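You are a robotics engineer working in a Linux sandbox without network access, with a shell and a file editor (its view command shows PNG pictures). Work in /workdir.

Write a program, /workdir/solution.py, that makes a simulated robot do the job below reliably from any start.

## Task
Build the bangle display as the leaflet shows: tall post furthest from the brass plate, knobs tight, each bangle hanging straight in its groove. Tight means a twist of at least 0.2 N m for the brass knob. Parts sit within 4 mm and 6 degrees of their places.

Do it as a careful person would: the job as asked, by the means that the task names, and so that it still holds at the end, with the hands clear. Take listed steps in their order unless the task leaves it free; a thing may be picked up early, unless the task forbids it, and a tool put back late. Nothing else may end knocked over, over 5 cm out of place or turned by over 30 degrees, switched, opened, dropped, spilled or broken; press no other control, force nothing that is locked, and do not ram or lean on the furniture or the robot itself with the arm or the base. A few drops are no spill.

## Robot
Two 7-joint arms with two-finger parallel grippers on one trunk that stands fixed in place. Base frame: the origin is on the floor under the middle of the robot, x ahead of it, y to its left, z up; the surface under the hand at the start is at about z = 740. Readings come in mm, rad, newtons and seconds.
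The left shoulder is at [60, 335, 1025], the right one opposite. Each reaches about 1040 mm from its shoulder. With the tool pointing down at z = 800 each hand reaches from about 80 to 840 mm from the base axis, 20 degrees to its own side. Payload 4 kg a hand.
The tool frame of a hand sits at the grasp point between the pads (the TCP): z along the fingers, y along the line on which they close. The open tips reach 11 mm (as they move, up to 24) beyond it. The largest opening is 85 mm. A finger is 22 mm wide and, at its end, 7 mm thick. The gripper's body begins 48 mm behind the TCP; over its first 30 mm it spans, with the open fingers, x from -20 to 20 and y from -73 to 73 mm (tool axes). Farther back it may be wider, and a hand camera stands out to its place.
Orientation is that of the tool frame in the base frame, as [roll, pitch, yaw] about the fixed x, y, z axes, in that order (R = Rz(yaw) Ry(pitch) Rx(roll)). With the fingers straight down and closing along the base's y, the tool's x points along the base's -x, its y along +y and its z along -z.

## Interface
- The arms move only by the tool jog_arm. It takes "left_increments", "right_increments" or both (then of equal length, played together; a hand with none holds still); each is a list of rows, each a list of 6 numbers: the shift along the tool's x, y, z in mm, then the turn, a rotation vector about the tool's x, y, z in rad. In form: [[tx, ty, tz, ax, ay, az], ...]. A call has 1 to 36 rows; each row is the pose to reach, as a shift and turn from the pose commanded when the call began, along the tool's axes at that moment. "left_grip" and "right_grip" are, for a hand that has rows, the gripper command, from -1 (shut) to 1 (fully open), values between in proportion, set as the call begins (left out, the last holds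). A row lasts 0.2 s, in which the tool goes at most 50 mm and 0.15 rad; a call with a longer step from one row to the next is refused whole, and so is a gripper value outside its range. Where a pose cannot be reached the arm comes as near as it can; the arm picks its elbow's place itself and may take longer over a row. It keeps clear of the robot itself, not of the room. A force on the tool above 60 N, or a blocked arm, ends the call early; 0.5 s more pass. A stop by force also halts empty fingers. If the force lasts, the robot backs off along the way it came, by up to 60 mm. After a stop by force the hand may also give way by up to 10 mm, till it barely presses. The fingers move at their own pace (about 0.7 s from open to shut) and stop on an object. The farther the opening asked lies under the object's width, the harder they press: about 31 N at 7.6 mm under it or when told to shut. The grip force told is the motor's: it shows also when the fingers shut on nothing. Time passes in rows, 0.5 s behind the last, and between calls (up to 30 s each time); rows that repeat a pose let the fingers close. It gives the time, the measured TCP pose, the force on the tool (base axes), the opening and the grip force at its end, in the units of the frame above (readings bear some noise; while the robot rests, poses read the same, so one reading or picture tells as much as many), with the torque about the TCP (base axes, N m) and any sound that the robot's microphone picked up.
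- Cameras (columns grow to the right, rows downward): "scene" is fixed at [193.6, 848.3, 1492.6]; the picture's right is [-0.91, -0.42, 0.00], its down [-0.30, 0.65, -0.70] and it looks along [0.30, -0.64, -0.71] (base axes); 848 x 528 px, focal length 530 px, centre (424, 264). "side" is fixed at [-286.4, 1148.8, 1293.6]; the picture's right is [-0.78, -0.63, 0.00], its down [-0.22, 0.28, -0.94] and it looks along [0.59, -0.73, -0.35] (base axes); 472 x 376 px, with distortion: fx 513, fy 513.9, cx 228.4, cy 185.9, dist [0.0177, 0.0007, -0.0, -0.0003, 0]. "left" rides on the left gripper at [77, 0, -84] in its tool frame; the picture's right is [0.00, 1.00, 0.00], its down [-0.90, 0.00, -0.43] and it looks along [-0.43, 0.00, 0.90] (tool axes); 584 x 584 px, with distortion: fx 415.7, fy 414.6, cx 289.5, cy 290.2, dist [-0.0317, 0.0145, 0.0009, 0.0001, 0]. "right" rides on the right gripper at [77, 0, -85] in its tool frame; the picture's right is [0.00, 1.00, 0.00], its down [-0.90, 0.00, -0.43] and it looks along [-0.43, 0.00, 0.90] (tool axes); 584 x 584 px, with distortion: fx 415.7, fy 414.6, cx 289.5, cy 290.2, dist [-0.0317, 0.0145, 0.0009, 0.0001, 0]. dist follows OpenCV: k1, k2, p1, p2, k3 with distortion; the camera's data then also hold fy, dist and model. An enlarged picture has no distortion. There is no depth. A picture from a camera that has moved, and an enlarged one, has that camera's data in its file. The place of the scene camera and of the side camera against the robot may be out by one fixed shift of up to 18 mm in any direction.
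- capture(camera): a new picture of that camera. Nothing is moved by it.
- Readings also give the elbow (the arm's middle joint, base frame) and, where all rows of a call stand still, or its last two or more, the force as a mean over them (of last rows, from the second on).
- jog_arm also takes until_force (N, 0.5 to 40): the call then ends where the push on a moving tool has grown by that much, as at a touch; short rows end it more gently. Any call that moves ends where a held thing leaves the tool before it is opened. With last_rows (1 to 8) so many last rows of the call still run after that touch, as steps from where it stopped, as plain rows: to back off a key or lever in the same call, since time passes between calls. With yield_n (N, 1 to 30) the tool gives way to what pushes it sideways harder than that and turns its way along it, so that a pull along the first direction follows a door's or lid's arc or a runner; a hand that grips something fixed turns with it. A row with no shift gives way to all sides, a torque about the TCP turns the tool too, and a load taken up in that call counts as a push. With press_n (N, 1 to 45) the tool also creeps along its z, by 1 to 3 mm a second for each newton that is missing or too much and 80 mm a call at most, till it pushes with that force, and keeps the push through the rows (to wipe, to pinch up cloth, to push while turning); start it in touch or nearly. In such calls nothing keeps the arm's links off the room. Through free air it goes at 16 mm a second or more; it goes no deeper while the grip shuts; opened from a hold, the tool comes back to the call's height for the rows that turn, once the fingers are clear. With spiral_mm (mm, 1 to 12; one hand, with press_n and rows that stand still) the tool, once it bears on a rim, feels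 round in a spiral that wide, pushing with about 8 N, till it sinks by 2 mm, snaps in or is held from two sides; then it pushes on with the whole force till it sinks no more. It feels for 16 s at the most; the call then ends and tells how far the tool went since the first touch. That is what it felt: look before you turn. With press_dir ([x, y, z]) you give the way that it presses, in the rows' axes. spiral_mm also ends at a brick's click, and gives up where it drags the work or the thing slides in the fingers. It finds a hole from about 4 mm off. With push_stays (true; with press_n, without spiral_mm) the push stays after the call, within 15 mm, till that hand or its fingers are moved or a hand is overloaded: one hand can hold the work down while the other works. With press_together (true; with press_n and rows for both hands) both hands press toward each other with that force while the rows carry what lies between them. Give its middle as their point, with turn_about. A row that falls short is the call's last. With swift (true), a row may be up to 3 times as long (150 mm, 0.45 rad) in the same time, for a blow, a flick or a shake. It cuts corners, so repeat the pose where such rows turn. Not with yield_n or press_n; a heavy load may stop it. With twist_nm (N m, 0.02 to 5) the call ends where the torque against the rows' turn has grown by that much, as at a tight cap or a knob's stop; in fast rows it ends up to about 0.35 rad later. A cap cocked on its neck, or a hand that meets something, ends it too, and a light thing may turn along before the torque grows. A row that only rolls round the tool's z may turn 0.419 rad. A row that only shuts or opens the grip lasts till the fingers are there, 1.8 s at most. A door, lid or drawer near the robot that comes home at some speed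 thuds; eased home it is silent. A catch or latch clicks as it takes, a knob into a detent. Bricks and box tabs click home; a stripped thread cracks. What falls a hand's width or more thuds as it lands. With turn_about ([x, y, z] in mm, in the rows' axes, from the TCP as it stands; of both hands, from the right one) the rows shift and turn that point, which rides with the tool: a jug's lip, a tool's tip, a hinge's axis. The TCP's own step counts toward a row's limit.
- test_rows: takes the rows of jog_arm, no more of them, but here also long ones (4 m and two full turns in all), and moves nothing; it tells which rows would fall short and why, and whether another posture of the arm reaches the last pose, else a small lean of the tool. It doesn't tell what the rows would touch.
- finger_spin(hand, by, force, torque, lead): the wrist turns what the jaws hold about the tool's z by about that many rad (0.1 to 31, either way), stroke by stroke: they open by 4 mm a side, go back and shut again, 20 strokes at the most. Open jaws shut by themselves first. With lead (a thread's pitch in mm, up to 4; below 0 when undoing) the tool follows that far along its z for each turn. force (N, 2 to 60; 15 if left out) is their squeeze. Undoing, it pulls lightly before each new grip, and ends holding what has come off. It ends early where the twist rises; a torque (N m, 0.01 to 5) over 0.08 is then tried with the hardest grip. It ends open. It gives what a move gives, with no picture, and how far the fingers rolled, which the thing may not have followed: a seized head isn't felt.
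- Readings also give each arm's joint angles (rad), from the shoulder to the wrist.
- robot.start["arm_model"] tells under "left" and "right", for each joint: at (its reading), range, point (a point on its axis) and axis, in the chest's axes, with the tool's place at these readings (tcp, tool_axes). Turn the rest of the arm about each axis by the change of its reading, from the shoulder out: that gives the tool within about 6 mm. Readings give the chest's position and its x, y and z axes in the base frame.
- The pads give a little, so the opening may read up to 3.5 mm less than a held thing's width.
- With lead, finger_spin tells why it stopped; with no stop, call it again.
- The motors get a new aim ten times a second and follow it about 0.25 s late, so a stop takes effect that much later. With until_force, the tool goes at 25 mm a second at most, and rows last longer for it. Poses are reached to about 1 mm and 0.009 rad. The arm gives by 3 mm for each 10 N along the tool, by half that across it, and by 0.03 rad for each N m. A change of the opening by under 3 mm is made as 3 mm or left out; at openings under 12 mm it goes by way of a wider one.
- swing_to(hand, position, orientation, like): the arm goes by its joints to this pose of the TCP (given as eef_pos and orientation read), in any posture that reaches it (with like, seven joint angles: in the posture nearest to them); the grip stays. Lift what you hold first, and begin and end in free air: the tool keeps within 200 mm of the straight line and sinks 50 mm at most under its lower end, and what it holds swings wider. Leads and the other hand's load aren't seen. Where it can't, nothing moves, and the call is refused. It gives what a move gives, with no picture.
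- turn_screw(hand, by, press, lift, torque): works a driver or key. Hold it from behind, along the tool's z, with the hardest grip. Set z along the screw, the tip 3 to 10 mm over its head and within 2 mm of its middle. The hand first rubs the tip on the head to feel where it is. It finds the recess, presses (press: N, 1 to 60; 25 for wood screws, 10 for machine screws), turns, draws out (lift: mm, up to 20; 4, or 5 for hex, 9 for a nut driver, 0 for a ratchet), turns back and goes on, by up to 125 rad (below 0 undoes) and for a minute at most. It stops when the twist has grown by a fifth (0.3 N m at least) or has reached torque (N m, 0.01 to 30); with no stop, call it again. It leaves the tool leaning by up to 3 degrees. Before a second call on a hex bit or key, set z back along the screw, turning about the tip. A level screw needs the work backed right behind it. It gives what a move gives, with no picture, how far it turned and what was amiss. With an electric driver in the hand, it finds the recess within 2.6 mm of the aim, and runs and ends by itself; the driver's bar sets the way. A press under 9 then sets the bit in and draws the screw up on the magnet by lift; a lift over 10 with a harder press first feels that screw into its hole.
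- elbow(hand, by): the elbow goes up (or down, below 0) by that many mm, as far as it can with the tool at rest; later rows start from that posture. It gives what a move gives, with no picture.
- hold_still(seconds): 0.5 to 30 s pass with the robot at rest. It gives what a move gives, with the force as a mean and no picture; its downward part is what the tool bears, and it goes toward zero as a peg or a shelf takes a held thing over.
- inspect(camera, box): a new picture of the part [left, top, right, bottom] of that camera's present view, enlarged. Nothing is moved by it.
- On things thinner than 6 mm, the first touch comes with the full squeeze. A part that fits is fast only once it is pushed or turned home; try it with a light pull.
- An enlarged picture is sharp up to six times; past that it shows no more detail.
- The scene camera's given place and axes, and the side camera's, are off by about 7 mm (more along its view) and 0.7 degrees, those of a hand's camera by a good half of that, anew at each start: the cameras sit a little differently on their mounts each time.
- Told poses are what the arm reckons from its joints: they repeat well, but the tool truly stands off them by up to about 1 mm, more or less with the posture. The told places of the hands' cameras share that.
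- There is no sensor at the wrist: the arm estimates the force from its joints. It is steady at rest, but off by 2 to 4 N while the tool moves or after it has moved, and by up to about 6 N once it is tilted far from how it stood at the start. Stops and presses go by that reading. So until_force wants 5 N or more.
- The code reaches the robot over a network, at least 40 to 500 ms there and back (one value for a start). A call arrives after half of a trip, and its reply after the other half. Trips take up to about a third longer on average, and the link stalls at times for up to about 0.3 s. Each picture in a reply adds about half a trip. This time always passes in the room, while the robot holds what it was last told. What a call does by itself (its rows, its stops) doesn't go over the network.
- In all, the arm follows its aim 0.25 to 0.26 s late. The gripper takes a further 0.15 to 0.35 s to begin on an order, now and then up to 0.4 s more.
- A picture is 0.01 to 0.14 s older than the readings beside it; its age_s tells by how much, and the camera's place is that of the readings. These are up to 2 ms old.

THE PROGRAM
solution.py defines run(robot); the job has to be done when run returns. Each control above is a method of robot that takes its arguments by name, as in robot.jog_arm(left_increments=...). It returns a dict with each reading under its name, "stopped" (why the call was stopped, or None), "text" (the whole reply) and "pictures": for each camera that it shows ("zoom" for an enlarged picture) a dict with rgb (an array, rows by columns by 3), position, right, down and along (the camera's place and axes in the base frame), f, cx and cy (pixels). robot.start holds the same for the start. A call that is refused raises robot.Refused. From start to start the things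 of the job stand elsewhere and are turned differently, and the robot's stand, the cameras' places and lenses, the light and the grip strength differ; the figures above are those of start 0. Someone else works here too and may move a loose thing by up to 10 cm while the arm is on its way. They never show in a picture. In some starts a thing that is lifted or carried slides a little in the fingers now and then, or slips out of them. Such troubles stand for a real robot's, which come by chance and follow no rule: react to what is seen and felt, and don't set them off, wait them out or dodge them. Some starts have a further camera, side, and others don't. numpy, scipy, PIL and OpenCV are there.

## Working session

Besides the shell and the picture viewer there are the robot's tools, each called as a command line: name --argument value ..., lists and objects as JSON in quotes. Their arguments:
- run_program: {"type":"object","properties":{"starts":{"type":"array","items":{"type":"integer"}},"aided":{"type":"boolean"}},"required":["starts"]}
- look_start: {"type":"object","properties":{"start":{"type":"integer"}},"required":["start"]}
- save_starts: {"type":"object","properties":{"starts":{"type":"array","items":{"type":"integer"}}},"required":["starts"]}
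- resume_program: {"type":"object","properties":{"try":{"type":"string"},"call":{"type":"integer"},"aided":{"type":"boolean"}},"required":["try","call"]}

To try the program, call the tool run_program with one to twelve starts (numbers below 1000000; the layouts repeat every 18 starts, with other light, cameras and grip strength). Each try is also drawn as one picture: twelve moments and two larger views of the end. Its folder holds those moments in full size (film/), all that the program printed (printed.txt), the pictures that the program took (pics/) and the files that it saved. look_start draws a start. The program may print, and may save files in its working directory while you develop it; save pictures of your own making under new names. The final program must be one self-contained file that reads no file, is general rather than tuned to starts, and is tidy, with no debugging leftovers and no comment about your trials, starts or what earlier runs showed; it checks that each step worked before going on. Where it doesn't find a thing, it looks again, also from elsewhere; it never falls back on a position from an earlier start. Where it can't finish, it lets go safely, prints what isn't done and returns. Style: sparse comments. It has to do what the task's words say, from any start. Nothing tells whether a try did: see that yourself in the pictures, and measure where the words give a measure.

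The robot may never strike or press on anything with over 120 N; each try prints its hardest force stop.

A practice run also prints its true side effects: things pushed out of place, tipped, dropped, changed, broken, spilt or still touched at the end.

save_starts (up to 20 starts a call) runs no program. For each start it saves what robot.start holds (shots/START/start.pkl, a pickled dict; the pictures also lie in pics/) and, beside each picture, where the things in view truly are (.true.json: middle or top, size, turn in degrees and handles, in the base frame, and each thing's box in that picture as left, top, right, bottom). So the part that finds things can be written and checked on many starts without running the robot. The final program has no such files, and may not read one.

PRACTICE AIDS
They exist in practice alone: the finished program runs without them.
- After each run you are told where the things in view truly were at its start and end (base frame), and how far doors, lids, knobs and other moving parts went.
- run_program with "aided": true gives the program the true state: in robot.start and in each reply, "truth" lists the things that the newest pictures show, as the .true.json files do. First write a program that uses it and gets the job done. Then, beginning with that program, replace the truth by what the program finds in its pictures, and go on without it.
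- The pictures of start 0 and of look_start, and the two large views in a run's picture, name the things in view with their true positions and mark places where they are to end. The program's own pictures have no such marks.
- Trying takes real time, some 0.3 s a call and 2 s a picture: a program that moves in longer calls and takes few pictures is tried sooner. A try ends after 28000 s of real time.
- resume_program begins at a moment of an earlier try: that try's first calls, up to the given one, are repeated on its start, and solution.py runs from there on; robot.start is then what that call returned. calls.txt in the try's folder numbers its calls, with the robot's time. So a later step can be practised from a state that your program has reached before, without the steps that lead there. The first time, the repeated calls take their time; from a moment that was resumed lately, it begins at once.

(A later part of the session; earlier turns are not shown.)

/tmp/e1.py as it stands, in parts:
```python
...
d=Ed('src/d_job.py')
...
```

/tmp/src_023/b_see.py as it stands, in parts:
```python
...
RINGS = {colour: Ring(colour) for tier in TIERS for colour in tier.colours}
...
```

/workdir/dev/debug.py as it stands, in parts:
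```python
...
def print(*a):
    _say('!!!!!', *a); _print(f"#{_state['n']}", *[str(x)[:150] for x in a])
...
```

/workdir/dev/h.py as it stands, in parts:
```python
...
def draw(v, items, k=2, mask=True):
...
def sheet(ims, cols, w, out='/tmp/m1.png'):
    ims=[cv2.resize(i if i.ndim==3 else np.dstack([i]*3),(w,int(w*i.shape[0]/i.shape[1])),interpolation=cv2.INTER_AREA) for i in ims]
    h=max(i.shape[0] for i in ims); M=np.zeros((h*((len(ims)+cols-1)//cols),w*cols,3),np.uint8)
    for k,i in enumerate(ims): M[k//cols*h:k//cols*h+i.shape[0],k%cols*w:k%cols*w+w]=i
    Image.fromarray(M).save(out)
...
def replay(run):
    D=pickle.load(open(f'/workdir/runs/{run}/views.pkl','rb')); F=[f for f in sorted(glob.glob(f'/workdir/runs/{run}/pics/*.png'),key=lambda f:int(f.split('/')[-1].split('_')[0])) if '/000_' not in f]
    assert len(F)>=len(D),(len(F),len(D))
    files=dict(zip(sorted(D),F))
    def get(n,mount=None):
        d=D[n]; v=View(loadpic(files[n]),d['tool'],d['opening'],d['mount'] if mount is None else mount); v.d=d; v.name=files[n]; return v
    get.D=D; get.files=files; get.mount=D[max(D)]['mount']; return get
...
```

```bash
cd /workdir; sed -n 1,250p src/e_job.py
```

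```text
# ---------------------------------------------------------------- taking and letting go

class Handler(Lookout):
    """Takes parts however they lie, and brings them into a grip in which they can be fitted."""

    def __init__(self, robot):
        super().__init__(robot)
        self.tray = []

    def threaded(self, thing, pose):
        """Whether a bangle at this pose is round one of the bars."""
        places = [apply(inverse(bar.pose), pose[:3, 3]) for bar in self.things if bar.part is BAR and bar.slot]
        return isinstance(thing.part, Ring) and any(abs(x) < BAR_END and np.hypot(y, z) < 25 for x, y, z in places)

    def lift_for(self, thing):
        return Z * (10 if self.threaded(thing, thing.pose) else 40 if thing.stray else thing.part.lift)

    def grips_for(self, thing, wish, regrips=np.inf):
        """The cost, the grip and the tool's pose of the best way to take a thing."""
        options = []
        for rank, grip in enumerate(thing.part.grips if thing.stray else thing.part.grips[:1]):
            if grip.regrips <= regrips:
                cost, tool = self.hand_for(thing, thing.pose, grip, wish, [self.lift_for(thing)])
                options.append((cost + 150 * bool(rank) + 300 * grip.regrips + 4 * rank, grip, tool))
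        return min(options, key=lambda option: option[0])

    def aim_at(self, thing, wish):
        _, grip, tool = self.grips_for(thing, wish)
        if tool is None:
            self.lose(thing)
            raise Trouble(f'the hand has no room at the {thing.part.kind}')
        return grip, levelled(tool)

    def pick(self, thing, wish):
        arm, part = self.arm, thing.part
        grip, tool = self.aim_at(thing, wish)
        for _ in range(3):
            try:
                self.go(arm.within_reach(backed(tool, grip.standoff)), grip.opening)
            except Trouble:
                self.balked.append(tool)
                raise
            if thing.stray:
                return self.take(thing, grip, tool)
            fit = part.locate(arm.look(), thing.pose)
            if fit.quality < part.seen:
                break
            moved, thing.pose, before = apart(fit.pose, thing.pose), fit.pose, tool
            grip, tool = self.aim_at(thing, before)
            if moved < 7 and turned(tool, before) < 25:
                return self.take(thing, grip, tool)
        self.lose(thing, touched=False)
        raise Trouble(f'the {part.kind} is not where it was')

    def take(self, thing, grip, tool):
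        arm, kind = self.arm, thing.part.kind
        near = backed(tool, grip.overlap + (20 if thing.stray else 6))
        arm.travel(near)
        arm.align(near, within=0.8)
        if arm.feel(tool):
            if apart(arm.pose, tool) > grip.spare:
                self.balked.append(tool)
                self.lose(thing)
                arm.travel(near)
                raise Trouble(f'the fingers met something at the {kind}')
            arm.move(backed(arm.aim, 1.5))
        arm.grip(0)
        if abs(arm.opening - grip.width) > 3:
            self.lose(thing)
            arm.grip(grip.opening)
            arm.travel(near)
            raise Trouble(f'the fingers missed the {kind}')
        if thing.part is BAR:
            self.tray.append(np.r_[thing.middle[:2], TABLE_Z + TRAY_TOP])
        lift = self.lift_for(thing)
        arm.holding, self.load, self.losses[thing.part] = arm.opening, thing, 0
        self.grip = grip._replace(held=shifted(grip.held, apply(inverse(arm.pose), tool[:3, 3]) * (1, 0, 1)),
                                  regrips=max(grip.regrips, int(thing.part is KNOB and thing.pose[2, 2] < 0.99)))
        arm.travel(shifted(arm.aim, lift), pace=20)

    def fetch(self, part, wish):
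        """Has a part of this kind in the hand, in a grip in which it can be fitted; one that lies astray goes first."""
        def effort(thing):
            return self.grips_for(thing, wish)[0] + apart(thing.pose, self.plinth) - 1000 * thing.stray

        for _ in range(5):
            if self.load and (self.load.part is not part or self.grip.regrips):
                self.put_down()
            if not self.load:
                self.pick(min(self.find(part), key=effort), wish)
            if not self.grip.regrips:
                return self.load
        raise Trouble(f'the {part.kind} cannot be brought into a good grip')

    def put_down(self):
        """Lays the load on the plinth or on the bars' tray, so that it can be taken in a better grip."""
        thing, part = self.load, self.load.part
        spots = list(apply(self.plinth, grid((-90, 90), (-35, 35), [0]))) + self.tray[:2]
        least, best = np.inf, None
        for rank, (lay, rest) in enumerate(part.lays):
            for spot in (flat(spot, yaw) for spot in spots for yaw in range(0, 360, 20)):
                cost, tool = self.hand_for(thing, spot @ lay, self.grip, facing(180), [50 * Z])
                cost += 200 * rank
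                if cost < least and self.gaps([shifted(tool, 8 * Z)])[0][0] > 3:
                    lying = Thing(part, spot @ rest, stray=True)
                    cost += min(self.grips_for(lying, facing(180), max(self.grip.regrips - 1, 0))[0], 2000)
                    if cost < least:
                        least, best = cost, tool
        if best is None:
            raise Trouble(f'there is no room to put the {part.kind} down')
        self.balked.append(best)
        self.go(shifted(best, 40 * Z))
        self.arm.feel(shifted(best, -15 * Z), force=6)
        self.release()
        self.stand_off(self.grip)
        self.recover()

    def release(self):
        """Opens the hand; what was in it will have to be looked for."""
        thing, self.load = self.load, None
        thing.pose = self.arm.pose @ self.held
        self.lose(thing)
        self.arm.grip(self.grip.opening)

    def recover(self):
        if self.load and not self.arm.holding:
            self.release()
        while self.astray:
            part = self.astray.pop(0)
            self.rummage(part, self.whereabouts[part])

    def measure_load(self, view, doubt=1.0):
        """Sees how the part really sits in the fingers, where it may have slid down or swung."""
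        part = self.load.part
        fit = part.in_hand(view, view.tool @ self.held, doubt)
        if fit.quality < 0.72:
            other = best_of(part.in_hand(view, shifted(view.tool @ turn @ self.held, -Z * drop), max(doubt, 1.0))
                            for turn in turns(Y, part.swings) for drop in part.slides)
            fit = other if other.quality > fit.quality + 0.1 else fit
        if fit.quality < 0.35:
            raise Trouble(f'the {part.kind} cannot be made out in the hand')
        self.grip = self.grip._replace(held=inverse(view.tool) @ fit.pose)
        return fit.pose

    def room_for(self, pose, wish, ways, skip=()):
        """A pose of the tool that has the load at this pose."""
        tool = self.hand_for(self.load, pose, self.grip, wish, ways, skip)[1]
        if tool is None:
            raise Trouble('the hand has no room there')
        return tool

    def tool_for(self, pose, like):
        """The tool's pose that has the load at this pose, turned as little as may be from `like`."""
        return min((pose @ turn @ inverse(self.held) for turn in self.load.part.likes), key=lambda tool: turned(tool, like))

    def let_go(self, pose, *slot):
        self.arm.grip(self.grip.opening)
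        self.load.pose, self.load.slot, self.load = pose, slot, None

    def stand_off(self, grip):
        arm = self.arm
        clear, off = backed(arm.aim, grip.overlap + 6), backed(arm.aim, grip.standoff)
        arm.travel(*([off] if arm.reaches(off) else [clear, arm.within_reach(off)]), pace=25)

    def insert(self, tool, depth):
        """Lowers the load from over its seat until it is home."""
        arm, start = self.arm, self.arm.aim
        above = shifted(tool, Z * (depth + 3))
        if not arm.feel(above):
            arm.align(above, self.held[:3, 3], within=0.35)
            for width in (0, 4, 6):
                if width:
                    on_rim = arm.pose[2, 3] > tool[2, 3] + depth - 6
                    arm.press(10, **({'spiral_mm': width} if on_rim else {}))
                if arm.pose[2, 3] > tool[2, 3] + 1.5:
                    arm.feel(shifted(arm.aim, Z * (tool[2, 3] - 4 - arm.pose[2, 3])), force=6)
                if arm.pose[2, 3] < tool[2, 3] + 3.5:
                    return arm.press(8)
        arm.travel(at_height(arm.aim, start[2, 3]), pace=10)
        raise Trouble(f'the {self.load.part.kind} does not go home')


# ---------------------------------------------------------------- the display

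GATE = BAR_END + 28
STROKE = 270.0
TRIES = 8
ENDS = {1: 'right', -1: 'left'}

Step = namedtuple('Step', 'name slot action arguments')


class Job(Handler):
    def __init__(self, robot):
        super().__init__(robot)
        self.done = set()

    def seated(self, thing, view):
        """Whether a picture shows a part at its place on the display."""
        fit = thing.part.fit([self.without(view)], thing.pose, thing.part.play)
        if fit.quality < thing.part.seen or apart(fit.pose, thing.pose) > thing.part.tolerance or turned(fit.pose, thing.pose) > 5:
            return False
        thing.pose = thing.pose if isinstance(thing.part, Ring) else fit.pose
        return True

    def verify(self, thing):
        """Makes sure that a part is at its place; if it isn't, it counts as loose again, unless it bears the next part."""
        ahead, lean = heading(self.plinth[:3, 1]), 25 if isinstance(thing.part, Ring) else 10
        if self.seated(thing, self.arm.look()) or self.seated(thing, self.overlook(thing.middle, 220, ahead + 180, lean)):
            return
        self.relocate()
        if self.seated(thing, self.overlook(thing.middle, 220, ahead + 100, lean)):
            return
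        tier, stage = thing.slot[:2]
        if not self.at(tier, {'post': 'bar', 'bar': 'knob'}.get(stage)):
            self.lose(thing)
        raise Trouble(f'the {thing.part.kind} is not at its place')

    def sight(self, thing, view, doubt):
        """Takes a fresh sighting of a part of the display; a poor one calls its step into doubt."""
        below = [other for other in self.things if other.middle[2] < thing.middle[2] - 40]
        fit = thing.part.fit([self.without_display(view, [thing] + below)], thing.pose, doubt)
        if fit.quality < 0.4 or apart(fit.pose, thing.pose) > 8:
            self.done.discard(thing.slot)
            raise Trouble(f'the {thing.part.kind} is not where it was')
        thing.pose = fit.pose
        return fit.pose

    def sight_bar(self, tier, view):
        return self.sight(self.at(tier, 'bar'), view, (2.5, 2.5, 0.5, 0.1, 0.4, 1.5))

    def set_post(self, tier):
        arm = self.arm
        if not self.at(tier, 'post'):
            self.fetch(POSTS[tier], facing(90))
            mouth = frame((0, tier.side * SOCKET_Y, 0))
            tool = self.room_for(shifted(self.plinth @ mouth, -Z * SOCKET_DEPTH), facing(90), [60 * Z])
            self.go(shifted(tool, Z * (SOCKET_DEPTH + 35) - 22 * unit(tool[:3, 0] * (1, 1, 0))))
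            view = arm.look()
            pose = self.measure_load(view, 1.5)
            fit = fit_edges([self.without_display(view)], Plinth(), self.plinth, (3, 3, 0.3, 0.01, 0.01, 1))
            if fit.quality < 0.4 or apart(fit.pose, self.plinth) > 8:
                self.relocate()
                raise Trouble('the plinth is not where it was')
            self.plinth, socket = fit.pose, fit.pose @ mouth
            close = arm.zoom(view, np.vstack([apply(socket, square(SOCKET_WIDTH + 6, 0)), apply(pose, block(26, 26, -2, 25))]))
            self.measure_load(close, 0.6)
            fit = fit_edges([self.without_display(close)], Socket(), socket, (1, 1, 0.05, 0.01, 0.01, 0.1))
            seat = shifted(fit.pose if fit.quality > 0.5 else socket, -Z * SOCKET_DEPTH)
            tool = self.tool_for(seat, tool)
```

```bash
cd /workdir; sed -n 250,490p src/e_job.py
```

```text
            tool = self.tool_for(seat, tool)
            arm.travel(shifted(tool, Z * (SOCKET_DEPTH + 25)), pace=20)
            self.insert(tool, SOCKET_DEPTH)
            self.let_go(seat, tier, 'post')
            self.stand_off(self.grip)
        self.verify(self.at(tier, 'post'))

    def set_bar(self, tier):
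        arm, post = self.arm, self.at(tier, 'post')
        if not self.at(tier, 'bar'):
            self.fetch(BAR, facing(180))
            on_post, over = frame((0, 0, tier.length + HUB[2] / 2)), Z * (TENON_LENGTH + STUD_LENGTH + 10)
            tool = self.room_for(post.pose @ on_post, facing(90), [over], [post])
            aside = -50 * np.sign(tool[0, 1]) * tool[:3, 1] - 20 * tool[:3, 0]
            self.go(shifted(tool, over + aside))
            view = arm.look()
            self.measure_load(view)
            seat = self.sight(post, view, (1, 1, 0.3, 0.6, 0.6, 1)) @ on_post
            tool = self.tool_for(seat, tool)
            arm.travel(shifted(tool, over + aside), shifted(tool, over))
            self.insert(tool, TENON_LENGTH)
            self.let_go(seat, tier, 'bar')
            self.stand_off(self.grip)
        self.verify(self.at(tier, 'bar'))

    def set_knob(self, tier):
        if not self.at(tier, 'knob'):
            self.fetch(KNOB, facing(180))
            self.start_knob(tier)
            self.spin(self.at(tier, 'knob'))
        self.tighten(tier)

    def over(self, place, roll):
        """The tool's pose round a knob at this place, with the wrist rolled that far from its stop."""
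        return hand_pose(place + Z * KNOB.grips[0].held[2, 3], heading(place - self.arm.shoulder) + roll)

    def start_knob(self, tier):
        """Sets the knob on its stud, where it sinks a little if the two are in line."""
        arm = self.arm
        stud = (0, 0, TENON_LENGTH + STUD_LENGTH - HUB[2] / 2)
        tip = apply(self.at(tier, 'bar').pose, stud)
        tool = self.over(tip, 180 + STROKE / 2)
        self.go(arm.within_reach(shifted(tool, 16 * Z - 30 * tool[:3, 0])))
        view = arm.look()
        self.measure_load(view)
        tip = apply(upright(self.sight_bar(tier, view)), stud)

        def sinks(x, y):
            above = shifted(tool, tip + tool[:3, :3] @ (x, y, -5) - apply(tool, self.held[:3, 3]))
            arm.travel(above, pace=20)
            arm.align(above, within=0.45)
            if not arm.feel(shifted(arm.aim, -15 * Z), pace=3, force=5):
                arm.travel(above)
                raise Trouble('the knob missed the stud')
            return tip[2] - apply(arm.pose, self.held[:3, 3])[2]

        # A touch beside the hole tells how deep the knob sits in the fingers, which the picture leaves in doubt.
        fit = KNOB.fit([view], view.tool @ shifted(self.held, -Z * sinks(0, 6.5)), (2.5, 0.3, 0.1, 0.1, 0.5, 0.01))
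        self.grip = self.grip._replace(held=inverse(view.tool) @ fit.pose)
        for x, y in ((0, 0), (1.5, 0), (-1.5, 0), (0, 1.5), (0, -1.5), (3, 0), (-3, 0)):
            arm.move(shifted(arm.aim, 4 * Z))
            if sinks(x, y) > 2.5:
                return self.let_go(frame(tip - 4.2 * Z), tier, 'knob')
        arm.travel(shifted(arm.aim, 15 * Z))
        raise Trouble('the knob does not take the stud')

    def lose_knob(self, knob):
        self.lose(knob)
        self.arm.grip(KNOB.grips[0].opening)
        self.stand_off(KNOB.grips[0])
        raise Trouble('the knob has come off its stud')

    def spin(self, knob):
        """Runs the knob most of the way down its stud by long turns of the wrist."""
        arm, grip = self.arm, KNOB.grips[0]
        for stroke in range(7):
            if stroke:
                arm.roll(-rad(STROKE))
            arm.align(self.over(knob.pose[:3, 3], 180 + STROKE / 2), within=0.9)
            arm.grip(0)
            if abs(arm.opening - grip.width) > 4:
                self.lose_knob(knob)
            stopped = arm.roll(rad(STROKE), 1.5)
            arm.grip(grip.opening)
            knob.pose = shifted(knob.pose, -Z * STROKE / 360)
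            if stopped:
                break

    def tighten(self, tier):
        """Turns the knob until it twice in a row withstands more than the twist asked for."""
        arm, knob, grip = self.arm, self.at(tier, 'knob'), KNOB.grips[0]
        top = frame((0, 0, HUB[2] / 2))
        tool = self.over(apply(self.at(tier, 'bar').pose @ top, 0.5 * Z), 220)
        if apart(arm.pose, tool) > 15:
            self.go(backed(tool, 40), grip.opening)
        tight = 0
        for _ in range(8):
            arm.travel(tool)
            arm.raise_elbow()
            arm.align(tool, within=0.9)
            reply = arm.call('finger_spin', hand='left', by=9.0, force=20, torque=0.35, lead=1.0)
            arm.aim = arm.pose
            if arm.opening < grip.width:
                self.lose_knob(knob)
            tight = tight + 1 if 'torque' in (reply.get('stopped') or '') else 0
            if tight == 2:
                break
        self.stand_off(grip)
        if tight < 2:
            raise Trouble('the knob does not come tight')
        view = arm.look()
        knob.pose = self.sight_bar(tier, view) @ top
        if not self.seated(knob, view):
            raise Trouble('the knob is not down on its bar')

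    def straighten(self, tier):
        """Tightening turns the bar within its play; this turns it back in line with the plinth."""
        arm, bar, grip = self.arm, self.at(tier, 'bar'), BAR.grips[0]
        straight = flat(bar.pose[:3, 3], heading(self.plinth[:3, 0]))
        tool = self.hand_for(bar, straight, grip, facing(90), [45 * Z], [self.at(tier, 'post'), self.at(tier, 'knob')])[1]
        if tool is None or abs(bar.pose[:3, 0] @ self.plinth[:3, 1]) < np.sin(rad(0.8)):
            return
        self.go(backed(tool, 45), grip.opening)
        arm.align(backed(tool, 45), within=0.7)
        if not arm.feel(shifted(arm.aim, -45 * Z)):
            arm.grip(0)
            arm.grip(grip.opening)
        self.stand_off(grip)
        self.sight_bar(tier, arm.look())

    def hang(self, tier, groove, end):
        arm, bar = self.arm, self.at(tier, 'bar')
        if not self.at(tier, groove, end):
            ring = self.fetch(RINGS[tier.colours[groove]], facing(180, 25))
            on_axis = frame((end * GROOVES[groove], 0, 0))
            if not self.threaded(ring, arm.pose @ self.held):
                self.go_to_gate(tier, on_axis, frame((end * GATE, 0, 0)))
            start, tool = arm.aim, self.tool_for(bar.pose @ on_axis, arm.aim)
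            if arm.feel(tool, force=8):
                arm.travel(start, pace=10)
                raise Trouble('the bangle caught on the way')
            lower = [shifted(tool, -Z * by) for by in np.arange(RING_SAG - 1)]
            free = self.gaps(lower, [t for t in self.things if t is not bar], self.grip.opening, NOTHING)[0] > 1.4
            low = lower[max(free.sum() - 1, 0)]
            arm.travel(low, pace=8)
            arm.align(low, self.held[:3, 3], within=0.8)
            self.let_go(bar.pose @ on_axis @ frame(-Z * RING_SAG), tier, groove, end)
            self.stand_off(self.grip)
        self.verify(self.at(tier, groove, end))

    def go_to_gate(self, tier, on_axis, gate):
        """Brings the bangle in line with its bar, just off the bar's end."""
        arm, bar = self.arm, self.at(tier, 'bar')
        way = bar.pose[:3, :3] @ (gate - on_axis)[:3, 3]
        stand = [self.at(tier, stage) for stage in ('post', 'bar', 'knob')]
        tool = self.room_for(bar.pose @ on_axis, facing(180, 15), [way / 2, way, way + 60 * Z], stand)
        self.go(shifted(tool, way + 60 * Z))
        view = arm.look()
        self.measure_load(view)
        if angle(view.pose[:3, 2], -Z) < 50:
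            self.sight_bar(tier, view)
        arm.travel(self.tool_for(bar.pose @ gate, tool))

    def look_over(self):
        """Looks at the finished display; a bangle that seems out of place is seen to again."""
        for end in ENDS:
            view = self.overlook(apply(self.plinth, (end * GROOVES[1], 0, 150)), 320, heading(self.plinth[:3, 1]) + 180, 25)
            for thing in self.things:
                if isinstance(thing.part, Ring) and thing.slot[-1] == end and not self.seated(thing, view):
                    self.done.discard(thing.slot)

    def steps(self):
        yield Step('finding the parts', ('survey',), self.survey, ())
        # A fallen post may be out of the hand's reach until the other one has left the rack.
        for tier in sorted(TIERS, key=lambda tier: self.losses[POSTS[tier]] // 4):
            yield Step(f'the {tier.name} post', (tier, 'post'), self.set_post, (tier,))
        for name, action in (('bar', self.set_bar), ('knob', self.set_knob)):
            for tier in TIERS:
                yield Step(f'the {tier.name} {name}', (tier, name), action, (tier,))
        for tier in TIERS:
            yield Step(f'straightening the {tier.name} bar', (tier, 'straight'), self.straighten, (tier,))
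        for groove in range(len(GROOVES)):
            for tier in TIERS:
                for end, side in ENDS.items():
                    yield Step(f'the {tier.colours[groove]} bangle at the {side}', (tier, groove, end), self.hang, (tier, groove, end))
        yield Step('the last look', ('look',), self.look_over, ())

    def needs(self, step):
        """Whether the work cannot go on while this step is unfinished."""
        return step.action not in (self.straighten, self.look_over) and not self.at(*step.slot)

    def attempt(self, step, failures):
        """Tells how many of the step's tries were used up; a fit that breaks down on a poor picture counts as one."""
        try:
            self.recover()
            if self.load and failures == 3 and not self.threaded(self.load, self.arm.pose @ self.held):
                self.put_down()
            step.action(*step.arguments)
        except (Trouble, ValueError, cv2.error) as trouble:
            print(f'{step.name}: {trouble}')
            return TRIES // 2 if isinstance(trouble, Missing) else 1
        self.done.add(step.slot)
        self.arm.wary = False
        return 0

    def leave(self):
        """Lays down what the hand still holds, and takes the hand clear."""
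        try:
            if self.arm.holding and not self.threaded(self.load, self.arm.pose @ self.held):
                self.put_down()
        except Trouble as trouble:
            print(trouble)
        try:
            if self.arm.holding:
                self.arm.feel(at_height(self.arm.aim, TABLE_Z), force=6)
            if self.load:
                self.release()
                self.stand_off(self.grip)
            self.rise(HIGH_Z + 120)
        except Trouble as trouble:
            print(trouble)

    def build(self):
        failures = Counter()
        while True:
            due = [step for step in self.steps() if step.slot not in self.done]
            step = next((step for step in due if failures[step.name] < TRIES or self.needs(step)), None)
            if step is None or failures[step.name] >= TRIES:
                break
            failures[step.name] += self.attempt(step, failures[step.name])
        self.leave()
        print('Not done: ' + ', '.join(step.name for step in due) if due else 'The display is built.')


def run(robot):
    Job(robot).build()
```

```bash
cd /workdir/dev; cat lg.py; cat sum.py; cat h.py | head -120; ls ../runs | tail -30
```

```text
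import sys,re
# lg.py run from to : compact log
run,a,b=sys.argv[1],int(sys.argv[2]),int(sys.argv[3]); n=0
for l in open(f'/workdir/runs/{run}/log.txt'):
    if l.startswith('#'): n=int(l[1:].split()[0])
    if a<=n<=b and ('TRUTH' not in l or '-t' in sys.argv) and ('jog_arm' not in l or '-j' not in sys.argv) and not l.rstrip().endswith('capture'):
        l=l.replace('jog_arm increm=','j').replace('fit_edges ','').replace(': the force on the tool changed by as much as was asked; the c','').replace('(left hand)','').replace('stopped in row','STOP')
        l=re.sub(r' +',' ',l).replace('[ ','[').replace(' ]',']'); l=re.sub(r' \d\.\ds$','',l.rstrip())
        if '-e' not in sys.argv: l=re.sub(r' elb \d+ q7? \S+','',l)
        print(l[:210])
import sys,re,glob,numpy as np
for f in sorted(glob.glob(f'/workdir/runs/{sys.argv[1]}_start*/log.txt')):
    L=open(f).read().split('\n'); print('##',f.split('/')[-2]); step=''; n=0; out=[]
    for l in L:
        if l.startswith('#'): n=int(l[1:].split()[0])
        if l.startswith('====='): step=l[6:].replace('the ','').replace(' bangle at','')
        if 'HELD' in l:
            v=[float(x) for x in re.findall(r'-?\d+\.\d*',l)]
            if abs(np.array(v[:3])).max()>2.5 or abs(np.array(v[3:])).max()>2: out.append(f'#{n} {step} HELD {v[:3]} {v[3:]}')
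        if 'search wood' in l and 'finding' not in step and l.count('@')==1: out.append(f'#{n} {step} RELOCATE')
        if 'swing_to' in l and n>3: out.append(f'#{n} swing')
        if 'heard' in l or 'spiral' in l or '!!!!' in l or 'DROPPED' in l: out.append(f'#{n} {step} '+re.sub(r'.*(heard.*|spiral\S*)',r'\1',l)[:90])
    print('\n'.join('  '+o for o in out))
import glob, json, numpy as np, cv2, time
from PIL import Image
for _f in sorted(glob.glob('/workdir/src/[ab]_*.py')): exec(compile(open(_f).read(), _f, 'exec'))
np.set_printoptions(precision=2, suppress=True, linewidth=190)
def loadpic(f):
    f = f[:-4] if f.endswith('.png') else f
    d = json.load(open(f + '.json')); d['rgb'] = np.array(Image.open(f + '.png').convert('RGB')); return d
def toolof(pic):
    u,_,vt=np.linalg.svd(np.c_[pic['right'],pic['down'],pic['along']]); C=u@vt
    a=rad(25.4); Ct=np.c_[[0,1,0],[-np.cos(a),0,-np.sin(a)],[-np.sin(a),0,np.cos(a)]]
    R=C@Ct.T
    return frame(np.array(pic['position'])-R@np.array([77,0,-84.3]),R)
def lv(f, opening=85, mount=np.zeros(6)):
    p=loadpic(f); v=View(p,toolof(p),opening,mount); v.name=f; return v
def truth(s):
    T={}
    for f in glob.glob(f'/workdir/shots/{s}/pics/*.true.json'):
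        for t in json.load(open(f))['things']: T[(t['name'],tuple(t['centre']))]=t
    return lambda n:[t for t in T.values() if n in t['name']]
def draw(v, items, k=2, mask=True):
    im=v.rgb.copy()
    if mask: im[v.mask==0]=im[v.mask==0]*.7+[40,0,40]
    im=cv2.resize(im.clip(0,255).astype(np.uint8),None,fx=k,fy=k,interpolation=cv2.INTER_CUBIC)
    for part,pose in items:
        if isinstance(part,Ring):
            for u in v.project(apply(pose,Ring.line)): cv2.circle(im,tuple(((u+.5)*k).astype(int).tolist()),1,(255,255,255),-1)
            continue
        m=matches(v,part,pose,4)
        for u,o,s in zip(v.project(apply(pose,m[0])),m[3],m[4]):
            cv2.circle(im,tuple(((u+.5)*k).astype(int).tolist()),1,(0,255,255) if abs(o)<1.6 and s>FAINT else (255,0,255),-1)
    return im
def sheet(ims, cols, w, out='/tmp/m1.png'):
    ims=[cv2.resize(i if i.ndim==3 else np.dstack([i]*3),(w,int(w*i.shape[0]/i.shape[1])),interpolation=cv2.INTER_AREA) for i in ims]
    h=max(i.shape[0] for i in ims); M=np.zeros((h*((len(ims)+cols-1)//cols),w*cols,3),np.uint8)
    for k,i in enumerate(ims): M[k//cols*h:k//cols*h+i.shape[0],k%cols*w:k%cols*w+w]=i
    Image.fromarray(M).save(out)
def desc(T): return f'({T[0,3]:6.1f} {T[1,3]:6.1f} {T[2,3]:6.1f}) yaw {heading(T[:3,0]):6.1f} tilt {angle(T[:3,2],Z):4.1f}'
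S=(1,3,4,5,6,7,8,11,13,14)
def survey(s,m=np.zeros(6)):
    F=sorted(glob.glob(f'/workdir/runs/009_start{s}/pics/*_left.png'))[1:]
    return [lv(f,85 if i<6 else 40,m) for i,f in enumerate(F)]
import pickle
def replay(run):
    D=pickle.load(open(f'/workdir/runs/{run}/views.pkl','rb')); F=[f for f in sorted(glob.glob(f'/workdir/runs/{run}/pics/*.png'),key=lambda f:int(f.split('/')[-1].split('_')[0])) if '/000_' not in f]
    assert len(F)>=len(D),(len(F),len(D))
    files=dict(zip(sorted(D),F))
    def get(n,mount=None):
        d=D[n]; v=View(loadpic(files[n]),d['tool'],d['opening'],d['mount'] if mount is None else mount); v.d=d; v.name=files[n]; return v
    get.D=D; get.files=files; get.mount=D[max(D)]['mount']; return get
def show(*pairs,cols=3,w=520,crop=None):
    ims=[]
    for run,n in pairs:
        im=np.array(Image.open(replay(run).files[n]).convert('RGB'))
        if crop: im=im[crop[1]:crop[3],crop[0]:crop[2]].copy()
        cv2.putText(im,f'{run[4:]} #{n}',(4,18),0,.6,(255,0,255),2); ims.append(im)
    sheet(ims,cols,w)
021_start106
021_start107
021_start108
021_start109
021_start110
021_start111
021_start112
021_start113
021_start114
021_start115
021_start116
021_start117
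022_start118
022_start119
022_start120
022_start121
022_start122
022_start123
022_start124
022_start125
022_start126
022_start127
022_start128
022_start129
023_start130
023_start131
023_start132
023_start134
023_start135
023_start137
```

```bash
cd /workdir/dev; cat e_drop5.py; cat debug.py; cat build.py
```

```text
# induced drops in the first lift
DROP, LAST, LIMIT = 'green red', 13, 1500
_take, _plan = Job.take, {}
def _taken(self, thing, grip, tool):
    arm, part = self.arm, thing.part
    rng = _plan.setdefault('rng', np.random.default_rng(int(self.plinth[0, 3] * 1000)))
    if not any(k in part.kind for k in DROP.split()) or thing.stray or _plan.get(part, 0) >= part.count:
        return _take(self, thing, grip, tool)
    _plan[part] = _plan.get(part, 0) + 1
    _take(self, thing, grip, tool)
    arm.holding = None
    way = rot(Z * rng.uniform(0, 6.3)) @ X * rng.choice((0, 0, 2, 8))
    if rng.uniform() < 0.5: arm.travel(shifted(arm.aim, -Z * rng.uniform(5, 60)))
    arm.move(shifted(arm.aim, Z * 40 + 2 * way), pace=15, left_grip=min(grip.width + 7, 85) / 42.5 - 1)
    _say('DROPPED', part.kind, way)
    raise Trouble('induced drop')
Job.take = _taken
_steps = Job.steps
Job.steps = lambda self: [] if self.arm.state['clock'] > LIMIT else list(_steps(self))[:LAST]
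Job.spin = lambda self, knob: None
Job.tighten = lambda self, tier: self.stand_off(KNOB.grips[0])


# ================= development logging
import time as _time, traceback as _tb, pickle as _pk
_log = open('log.txt', 'w')
np.set_printoptions(precision=1, suppress=True, linewidth=200)
_state = {'n': 0, 'clock': 0.0}
def _say(*a):
    _log.write(' '.join(str(x) for x in a) + '\n'); _log.flush()
def _desc(T): return f'({T[0,3]:.1f} {T[1,3]:.1f} {T[2,3]:.1f}) yaw {heading(T[:3,0]):.1f} tilt {angle(T[:3,2],Z):.1f}'
_call = Arm.call
def _logged(self, control, **a):
    try:
        return _call(self, control, **a)
    finally:
        s = self.state; _state['n'] += 1
        b = {k: (len(v) if k.endswith('increments') else (round(v, 2) if isinstance(v, float) else v)) for k, v in a.items() if k not in ('hand', 'camera')}
        ex = {k: v for k, v in s.items() if k.startswith(('fingers', 'strokes', 'the left tool'))} if control == 'finger_spin' or 'spiral_mm' in a else ''
        r, y, l = self.split(self.pose)
        _say(f"#{_state['n']} {s['clock']:.1f} {control}", ' '.join(f'{k.replace("left_","")[:6]}={v}' for k, v in b.items()),
             *(() if control in ('capture', 'inspect') else ('->', np.array(s['left_eef_pos']), f'yaw {y % 360:.0f} lean {np.degrees(np.linalg.norm(l)):.0f}', 'off', self.pose[:3, 3] - self.aim[:3, 3], 'F', np.array(s['left_contact_force']), 'o', s['left_opening'], 'elb', int(s['left_elbow'][2]), 'q', ','.join(f'{q:.1f}' for q in s['left_joint angles']),
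             (s.get('stopped') or '')[:90], ex, [l for l in s.get('text', '').split('\n') if 'sound' in l or 'heard' in l or 'microphone' in l] or '')))
        if control in ('capture', 'inspect'):
            _views[_state['n']] = dict(tool=self.pose, opening=self.opening, mount=self.mount, held=_job[0].held if _job[0].load else None, plinth=_job[0].plinth,
                                       things=[(t.part.kind, getattr(t.part, 'length', 0), t.pose, bool(t.slot), t is _job[0].load) for t in _job[0].things])
            _pk.dump(_views, open('views.pkl', 'wb'))
            T = s.get('truth')
            if T:
                T = T if isinstance(T, list) else T['things']
                for t in T:
                    k = (t['name'], tuple(t['centre']), t.get('yaw'), t.get('tilt'))
                    if k not in _truth: _truth.add(k); _say('      TRUTH', *k)
Arm.call = _logged
_views, _job, _truth = {}, [None], set()
_quiet, _kept = [0], []
def _flush(top=3):
    if _kept:
        _say(_kept[0][1])
        for q, line in sorted(_kept[1:], reverse=True)[:top]: _say(' ', line)
    _kept.clear()
def _wrap(name, show):
    f = globals()[name]
    def g(*a, **k):
        t = _time.process_time(); r = f(*a, **k); line = ' '.join(('   ', name, show(r, *a), f'{_time.process_time()-t:.1f}s'))
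        if _quiet[0] and name.startswith('fit'): _kept.append((r.quality, line))
        elif not _quiet[0]: _say(line)
        return r
    globals()[name] = g
def _fit(r, v, part, guess, *a):
    d = inverse(guess) @ r.pose
    return f'{part if isinstance(part, str) else type(part).__name__} q {r.quality:.2f} {_desc(r.pose)} d {d[:3, 3]} {np.degrees(rotvec(d[:3, :3]))}'
_wrap('fit_edges', _fit); _wrap('fit_ring', _fit)
_wrap('search', lambda r, v, m, *a: m[0][0] + ' ' + ' '.join(f'{x.quality:.2f}@{x.pose[0,3]:.0f},{x.pose[1,3]:.0f}' for x in r))
_wrap('calibrate', lambda r, *a: f'{r[0]} q {r[1].quality:.2f} {_desc(r[1].pose)}')
_wrap('plate_shows', lambda r, *a: f'{r:.2f}')
_attempt = Job.attempt
def _att(self, step, failures):
    _say('=====', step.name)
    return _attempt(self, step, failures)
Job.attempt = _att
_measure = Job.measure_load
def _meas(self, *a):
    _quiet[0] += 1
    try: r = _measure(self, *a)
    finally: _quiet[0] -= 1; _flush()
    g = [g for g in self.load.part.grips if g[1:] == self.grip[1:]][0]
    _say('    HELD', (self.held - g.held)[:3, 3], np.degrees(rotvec(self.held[:3, :3] @ g.held[:3, :3].T))); return r
Job.measure_load = _meas
_note = Job.note
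def _noted(self, views, part, around, **k):
    _quiet[0] += 1; t = _time.process_time()
    try: _note(self, views, part, around, **k)
    finally: _quiet[0] -= 1; best = sorted((q for q, _ in _kept), reverse=True)[:6]; _kept.clear()
    if best: _say('    NOTE', part.kind, np.array(around[:2]), ' '.join(f'{q:.2f}' for q in best), '|', ' | '.join(_desc(t.pose) + '*' * t.stray for t in self.loose(part)), f'{_time.process_time()-t:.1f}s')
Job.note = _noted
def _axis(part, T): return f'{apply(T, part.centre)} z {10 * T[:3, 2]} x {10 * T[:3, 0]}'
_study, _hunt = Job.study, Job.hunt
def _studied(self, part, guess):
    n = _state['n']; t = _time.process_time()
    _say('    cand', part.kind, _axis(part, guess), '|', ' '.join(f'{q:.2f}' for q, _ in _kept)); _kept.clear()
    r = _study(self, part, guess); _kept.clear()
    _say('    STUDY', part.kind, f'q {r.quality:.2f}', _axis(part, r.pose), f'{_time.process_time()-t:.1f}s')
    _views[_state['n']]['study'] = (part.kind, guess, r.pose, r.quality); _views[_state['n']]['from'] = n; _pk.dump(_views, open('views.pkl', 'wb'))
    return r
def _hunted(self, views, part, around):
    _say('    sticks' if isinstance(part, Post) else '    hunt', part.kind, around[:2]); _quiet[0] += 1
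    try: _hunt(self, views, part, around)
    finally:
        _quiet[0] -= 1
        if _kept: _say('    left', ' '.join(f'{q:.2f}' for q, _ in _kept))
        _kept.clear()
Job.study, Job.hunt = _studied, _hunted
_aim = Job.aim_at
def _aimed(self, thing, *a):
    grip, tool = _aim(self, thing, *a)
    if thing.stray: _say('    AIM', thing.part.kind, _axis(thing.part, thing.pose), 'grip', [g is grip for g in thing.part.grips].index(True), 'tool', tool[:3, 3], tool[:3, 2] * 10)
    return grip, tool
Job.aim_at = _aimed
_print = print
def print(*a):
    _say('!!!!!', *a); _print(f"#{_state['n']}", *[str(x)[:150] for x in a])
def run(robot):
    _job[0] = Job(robot)
    try:
        _job[0].build()
    except Exception:
        _say(_tb.format_exc()); _print(_tb.format_exc()[-500:])
import glob, sys
parts = [open(f).read().rstrip('\n') for f in sorted(glob.glob('/workdir/src/*.py'))]
text = '\n\n\n'.join(parts) + '\n'
if 'final' not in sys.argv:
    text += open('/workdir/dev/debug.py').read()
    for extra in sys.argv[1:]: text += open(extra).read()
compile(text, 'solution.py', 'exec')
open('/workdir/solution.py', 'w').write(text)
print(len(text.splitlines()), 'lines')
```

```bash
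cd /workdir; cat runs/023_start134/printed.txt | head -30; echo; cat runs/023_start135/printed.txt | head -30; echo; grep -n "DROPPED\|STUDY\|AIM\|!!!!" runs/023_start135/log.txt | cut -c1-200 | tail -30
```

```text
#152 the green bangle at the right: induced drop
#174 the green bangle at the right: the arm fell short of its goal
#201 the green bangle at the left: induced drop
#244 the red bangle at the right: induced drop
#279 the red bangle at the right: the arm was stopped: it touches something
#287 the red bangle at the right: the bangle caught on the way
#325 the red bangle at the right: the bangle caught on the way
#332 the red bangle at the right: the bangle caught on the way
#339 the red bangle at the right: the bangle caught on the way
#347 the red bangle at the right: the bangle caught on the way
#352 the red bangle at the right: the arm was stopped: it touches something
#377 Not done: the red bangle at the right, the red bangle at the left

#148 the green bangle at the right: induced drop
#188 the green bangle at the left: induced drop
#289 the green bangle at the left: the hand has no room at the green bangle
#353 the green bangle at the left: the hand has no room at the green bangle
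#385 the green bangle at the left: the hand has no room at the green bangle
#417 the green bangle at the left: the hand has no room at the green bangle
#436 the green bangle at the left: the hand has no room at the green bangle
#455 the green bangle at the left: the hand has no room at the green bangle
#537 the green bangle at the left: the hand has no room at the green bangle
#538 Not done: the green bangle at the left, the red bangle at the right, the red bangle at the left

316:!!!!! the green bangle at the left: induced drop
352:    STUDY green bangle q 0.63 [ 517.8 -139.3  748.3] z [ 0.7 -7.4  6.7] x [-0.8 -6.7 -7.4] 0.8s
363:    STUDY green bangle q 0.39 [ 523.2 -170.8  786.4] z [ 2.5 -4.1  8.8] x [ 4.7 -7.4 -4.8] 0.4s
394:    STUDY green bangle q 0.64 [ 517.4 -140.2  746.8] z [ 0.7 -7.1  7. ] x [-1. -7. -7.] 0.8s
408:    STUDY green bangle q 0.40 [ 518.9 -151.4  794.4] z [ 0.8 -6.4  7.6] x [-1.7 -7.6 -6.2] 0.6s
443:    STUDY green bangle q 0.63 [ 511.8 -140.6  751.7] z [-0.9 -6.5  7.5] x [-2.7 -7.1 -6.5] 0.6s
458:    STUDY green bangle q 0.69 [ 507.5 -145.1  743.3] z [-1.6 -4.7  8.7] x [-2.3 -8.4 -4.9] 0.6s
459:!!!!! the green bangle at the left: the hand has no room at the green bangle
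488:    STUDY green bangle q 0.37 [ 523.2 -139.3  810.9] z [-0.5 -3.2  9.5] x [-3.9 -8.7 -3.2] 0.6s
503:    STUDY green bangle q 0.67 [ 512.  -146.3  741.5] z [-2.3 -4.5  8.6] x [-1.5 -8.6 -4.9] 0.6s
531:    STUDY green bangle q 0.44 [ 522.8 -146.3  804.9] z [-0.1 -1.6  9.9] x [-2.2 -9.6 -1.6] 0.6s
546:    STUDY green bangle q 0.69 [ 508.6 -146.6  740.9] z [-2.2 -4.2  8.8] x [-1.8 -8.7 -4.6] 0.7s
547:!!!!! the green bangle at the left: the hand has no room at the green bangle
576:    STUDY green bangle q 0.44 [ 526.2 -139.4  821.8] z [-0.1 -2.3  9.7] x [-3.9 -8.9 -2.2] 0.6s
591:    STUDY green bangle q 0.69 [ 507.4 -146.3  740.7] z [-1.3 -4.4  8.9] x [-2.1 -8.6 -4.6] 0.6s
592:!!!!! the green bangle at the left: the hand has no room at the green bangle
621:    STUDY green bangle q 0.41 [ 526.1 -139.5  821. ] z [-0.2 -2.4  9.7] x [-3.9 -8.9 -2.2] 0.6s
636:    STUDY green bangle q 0.69 [ 507.  -145.7  744.4] z [-3.7 -3.8  8.5] x [-2.3 -8.5 -4.7] 0.6s
637:!!!!! the green bangle at the left: the hand has no room at the green bangle
666:    STUDY green bangle q 0.69 [ 507.4 -146.2  741.2] z [-0.5 -4.6  8.8] x [-2.1 -8.6 -4.6] 0.6s
667:!!!!! the green bangle at the left: the hand has no room at the green bangle
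696:    STUDY green bangle q 0.68 [ 510.1 -147.4  741.3] z [-0.4 -4.4  8.9] x [-1.8 -8.8 -4.4] 0.6s
697:!!!!! the green bangle at the left: the hand has no room at the green bangle
728:    STUDY green bangle q 0.38 [ 524.  -139.6  813.6] z [-0.3 -2.9  9.6] x [-3.8 -8.8 -2.8] 0.6s
743:    STUDY green bangle q 0.68 [ 509.9 -147.3  741.1] z [-1.3 -4.3  9. ] x [-1.8 -8.8 -4.4] 0.6s
761:    STUDY green bangle q 0.55 [ 505.8 -132.3  756.5] z [-6.5 -2.9  7.1] x [-6.5 -2.9 -7.1] 0.8s
789:    STUDY green bangle q 0.39 [ 523.8 -139.5  813.3] z [-0.3 -2.8  9.6] x [-3.7 -8.9 -2.7] 0.7s
804:    STUDY green bangle q 0.69 [ 507.1 -146.3  740.5] z [-1.3 -4.4  8.9] x [-2.1 -8.6 -4.6] 0.7s
805:!!!!! the green bangle at the left: the hand has no room at the green bangle
807:!!!!! Not done: the green bangle at the left, the red bangle at the right, the red bangle at the left
```

```bash
cd /workdir/dev; python3 - <<'E'
from h import *
g=replay('023_start135'); ns=[n for n,d in g.D.items() if 'study' in d]
print(ns)
n=ns[3]; d=g.D[n]; print(d['from'],n)
pics=[k for k in sorted(g.D) if d['from']<k<=n and 'zoom' in g.files[k]]
g2=replay('023_start132'); ns2=[n for n,d in g2.D.items() if 'study' in d]; print(ns2,[round(g2.D[n]['study'][3],2) for n in ns2],[g2.D[n]['study'][2][:3,3] for n in ns2])
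n2=[n for n in ns2 if g2.D[n]['study'][2][2,3]<750 and g2.D[n]['study'][3]>0.68][0]
pics2=[k for k in sorted(g2.D) if g2.D[n2]['from']<k<=n2 and 'zoom' in g2.files[k]]
ims=[draw(g(k),[(RINGS['green'],d['study'][2])],1) for k in pics[:3]]+[draw(g2(k),[(RINGS['green'],g2.D[n2]['study'][2])],1) for k in pics2[:3]]
sheet(ims,3,480)
E
python3 lg.py 023_start134 255 335 -j | head -70
```

```text
[167, 212, 221, 243, 255, 276, 289, 308, 321, 340, 353, 372, 385, 404, 417, 436, 455, 476, 489, 505, 524, 537]
228 243
[169, 211, 238, 251, 279, 292, 319, 349, 364, 390, 417, 427] [np.float64(0.88), np.float64(0.69), np.float64(0.49), np.float64(0.69), np.float64(0.48), np.float64(0.7), np.float64(0.71), np.float64(0.52), np.float64(0.7), np.float64(0.73), np.float64(0.64), np.float64(0.73)] [array([ 636.09, -169.78,  786.16]), array([ 518.79, -122.09,  742.81]), array([ 549.66, -102.21,  820.84]), array([ 540.39, -104.53,  739.98]), array([572.41, -96.33, 816.05]), array([562.93, -97.3 , 739.72]), array([587.48, -88.84, 739.35]), array([619.78, -84.05, 818.64]), array([612.87, -77.15, 745.74]), array([618.11, -85.33, 738.01]), array([644.96, -81.88, 761.34]), array([654.65, -89.33, 737.37])]
 hunt red bangle [521.7 -271.1]
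 cand red bangle [535.9 -336.1 762.2] z [-2.7 8.8 3.9] x [-0.7 3.9 -9.2] | 0.88 0.82 0.79 0.82 0.88 0.34 0.13
#258 398.3 inspect box=[141, 119, 444, 421]
#261 404.5 inspect box=[132, 131, 455, 454]
#264 410.7 inspect box=[140, 119, 442, 421]
 STUDY red bangle q 0.79 [535.6 -335.9 758.4] z [-2.8 8.8 3.8] x [-0.8 3.7 -9.3]
 AIM red bangle [535.6 -335.9 758.4] z [-2.8 8.8 3.8] x [-0.8 3.7 -9.3] grip 1 tool [536.7 -337.4 771.8] [1.8 -4.4 -8.8]
 fit_ring red q 0.76 (624.0 -57.0 1025.9) yaw -94.2 tilt 35.4 d [-0.1 -1.3 0.1] [0. 1.1 0.]
 HELD [0.3 -1.3 -0.3] [-0. 1.1 0.]
!!!!! the red bangle at the right: the arm was stopped: it touches something
===== the red bangle at the right
 fit_ring red q 0.76 (624.4 -57.9 1026.6) yaw -95.2 tilt 40.5 d [-0.2 0. -0.1] [0. -0.5 0.]
 HELD [0.5 -1.2 -0.4] [-0. 0.7 0.]
!!!!! the red bangle at the right: the bangle caught on the way
===== the red bangle at the right
 NOTE blue bangle [434. -190.5] 1.00 0.99 0.96 0.95 0.52 | (508.5 -156.5 786.0) yaw 103.3 tilt 1.2 | (401.0 -151.4 786.0) yaw 101.8 tilt 3.1
 NOTE purple bangle [434. -190.5] 0.99 0.99 0.91 | (515.6 -190.4 786.0) yaw 100.7 tilt 0.9 | (433.9 -302.6 786.0) yaw 102.4 tilt 1.4
 NOTE red bangle [434. -190.5] 0.97 | (407.8 -182.1 786.0) yaw 102.3 tilt 0.5
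 NOTE orange bangle [434. -190.5] 0.88 0.88 0.84 | (522.1 -217.6 786.0) yaw 100.7 tilt 2.9 | (427.1 -270.9 786.0) yaw 101.8 tilt 1.3
 NOTE yellow bangle [434. -190.5] 0.96 0.88 0.88 | (414.7 -212.7 786.0) yaw 102.2 tilt 0.5 | (502.6 -126.2 786.0) yaw 104.4 tilt 0.7
 hunt red bangle [508.1 451.9]
 cand red bangle [506.9 450.6 747.7] z [-8.1 -5.9 -0.] x [-0. 0. -10.] | 0.79 0.70 0.79 0.72 0.79 0.06
#305 593.2 inspect box=[153, 146, 424, 417]
#308 597.6 inspect box=[157, 142, 429, 414]
#311 602.0 inspect box=[160, 145, 431, 416]
 STUDY red bangle q 0.80 [507. 450.4 750.5] z [-8.1 -5.9 -0.] x [-0. 0. -10.]
 AIM red bangle [507. 450.4 750.5] z [-8.1 -5.9 -0.] x [-0. 0. -10.] grip 1 tool [505.7 447.4 763.6] [3.1 7. -6.4]
 fit_ring red q 0.76 (623.8 -57.6 1026.3) yaw -95.3 tilt 35.3 d [-0.5 -0.7 -0.8] [0. -0.2 -0.]
 HELD [0.8 -0.7 0.6] [0. -0.2 0.]
!!!!! the red bangle at the right: the bangle caught on the way
===== the red bangle at the right
 fit_ring red q 0.76 (625.2 -57.5 1026.2) yaw -95.5 tilt 35.5 d [-0.3 0. 0.1] [-0. -0.6 0.]
 HELD [1. -0.7 0.4] [0. -0.8 -0.]
!!!!! the red bangle at the right: the bangle caught on the way
===== the red bangle at the right
 fit_ring red q 0.76 (624.9 -58.0 1027.0) yaw -94.9 tilt 30.8 d [0.1 -0.3 0.1] [0. -0.1 0.]
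 HELD [0.9 -1. 0.3] [0. -0.9 -0.]
```

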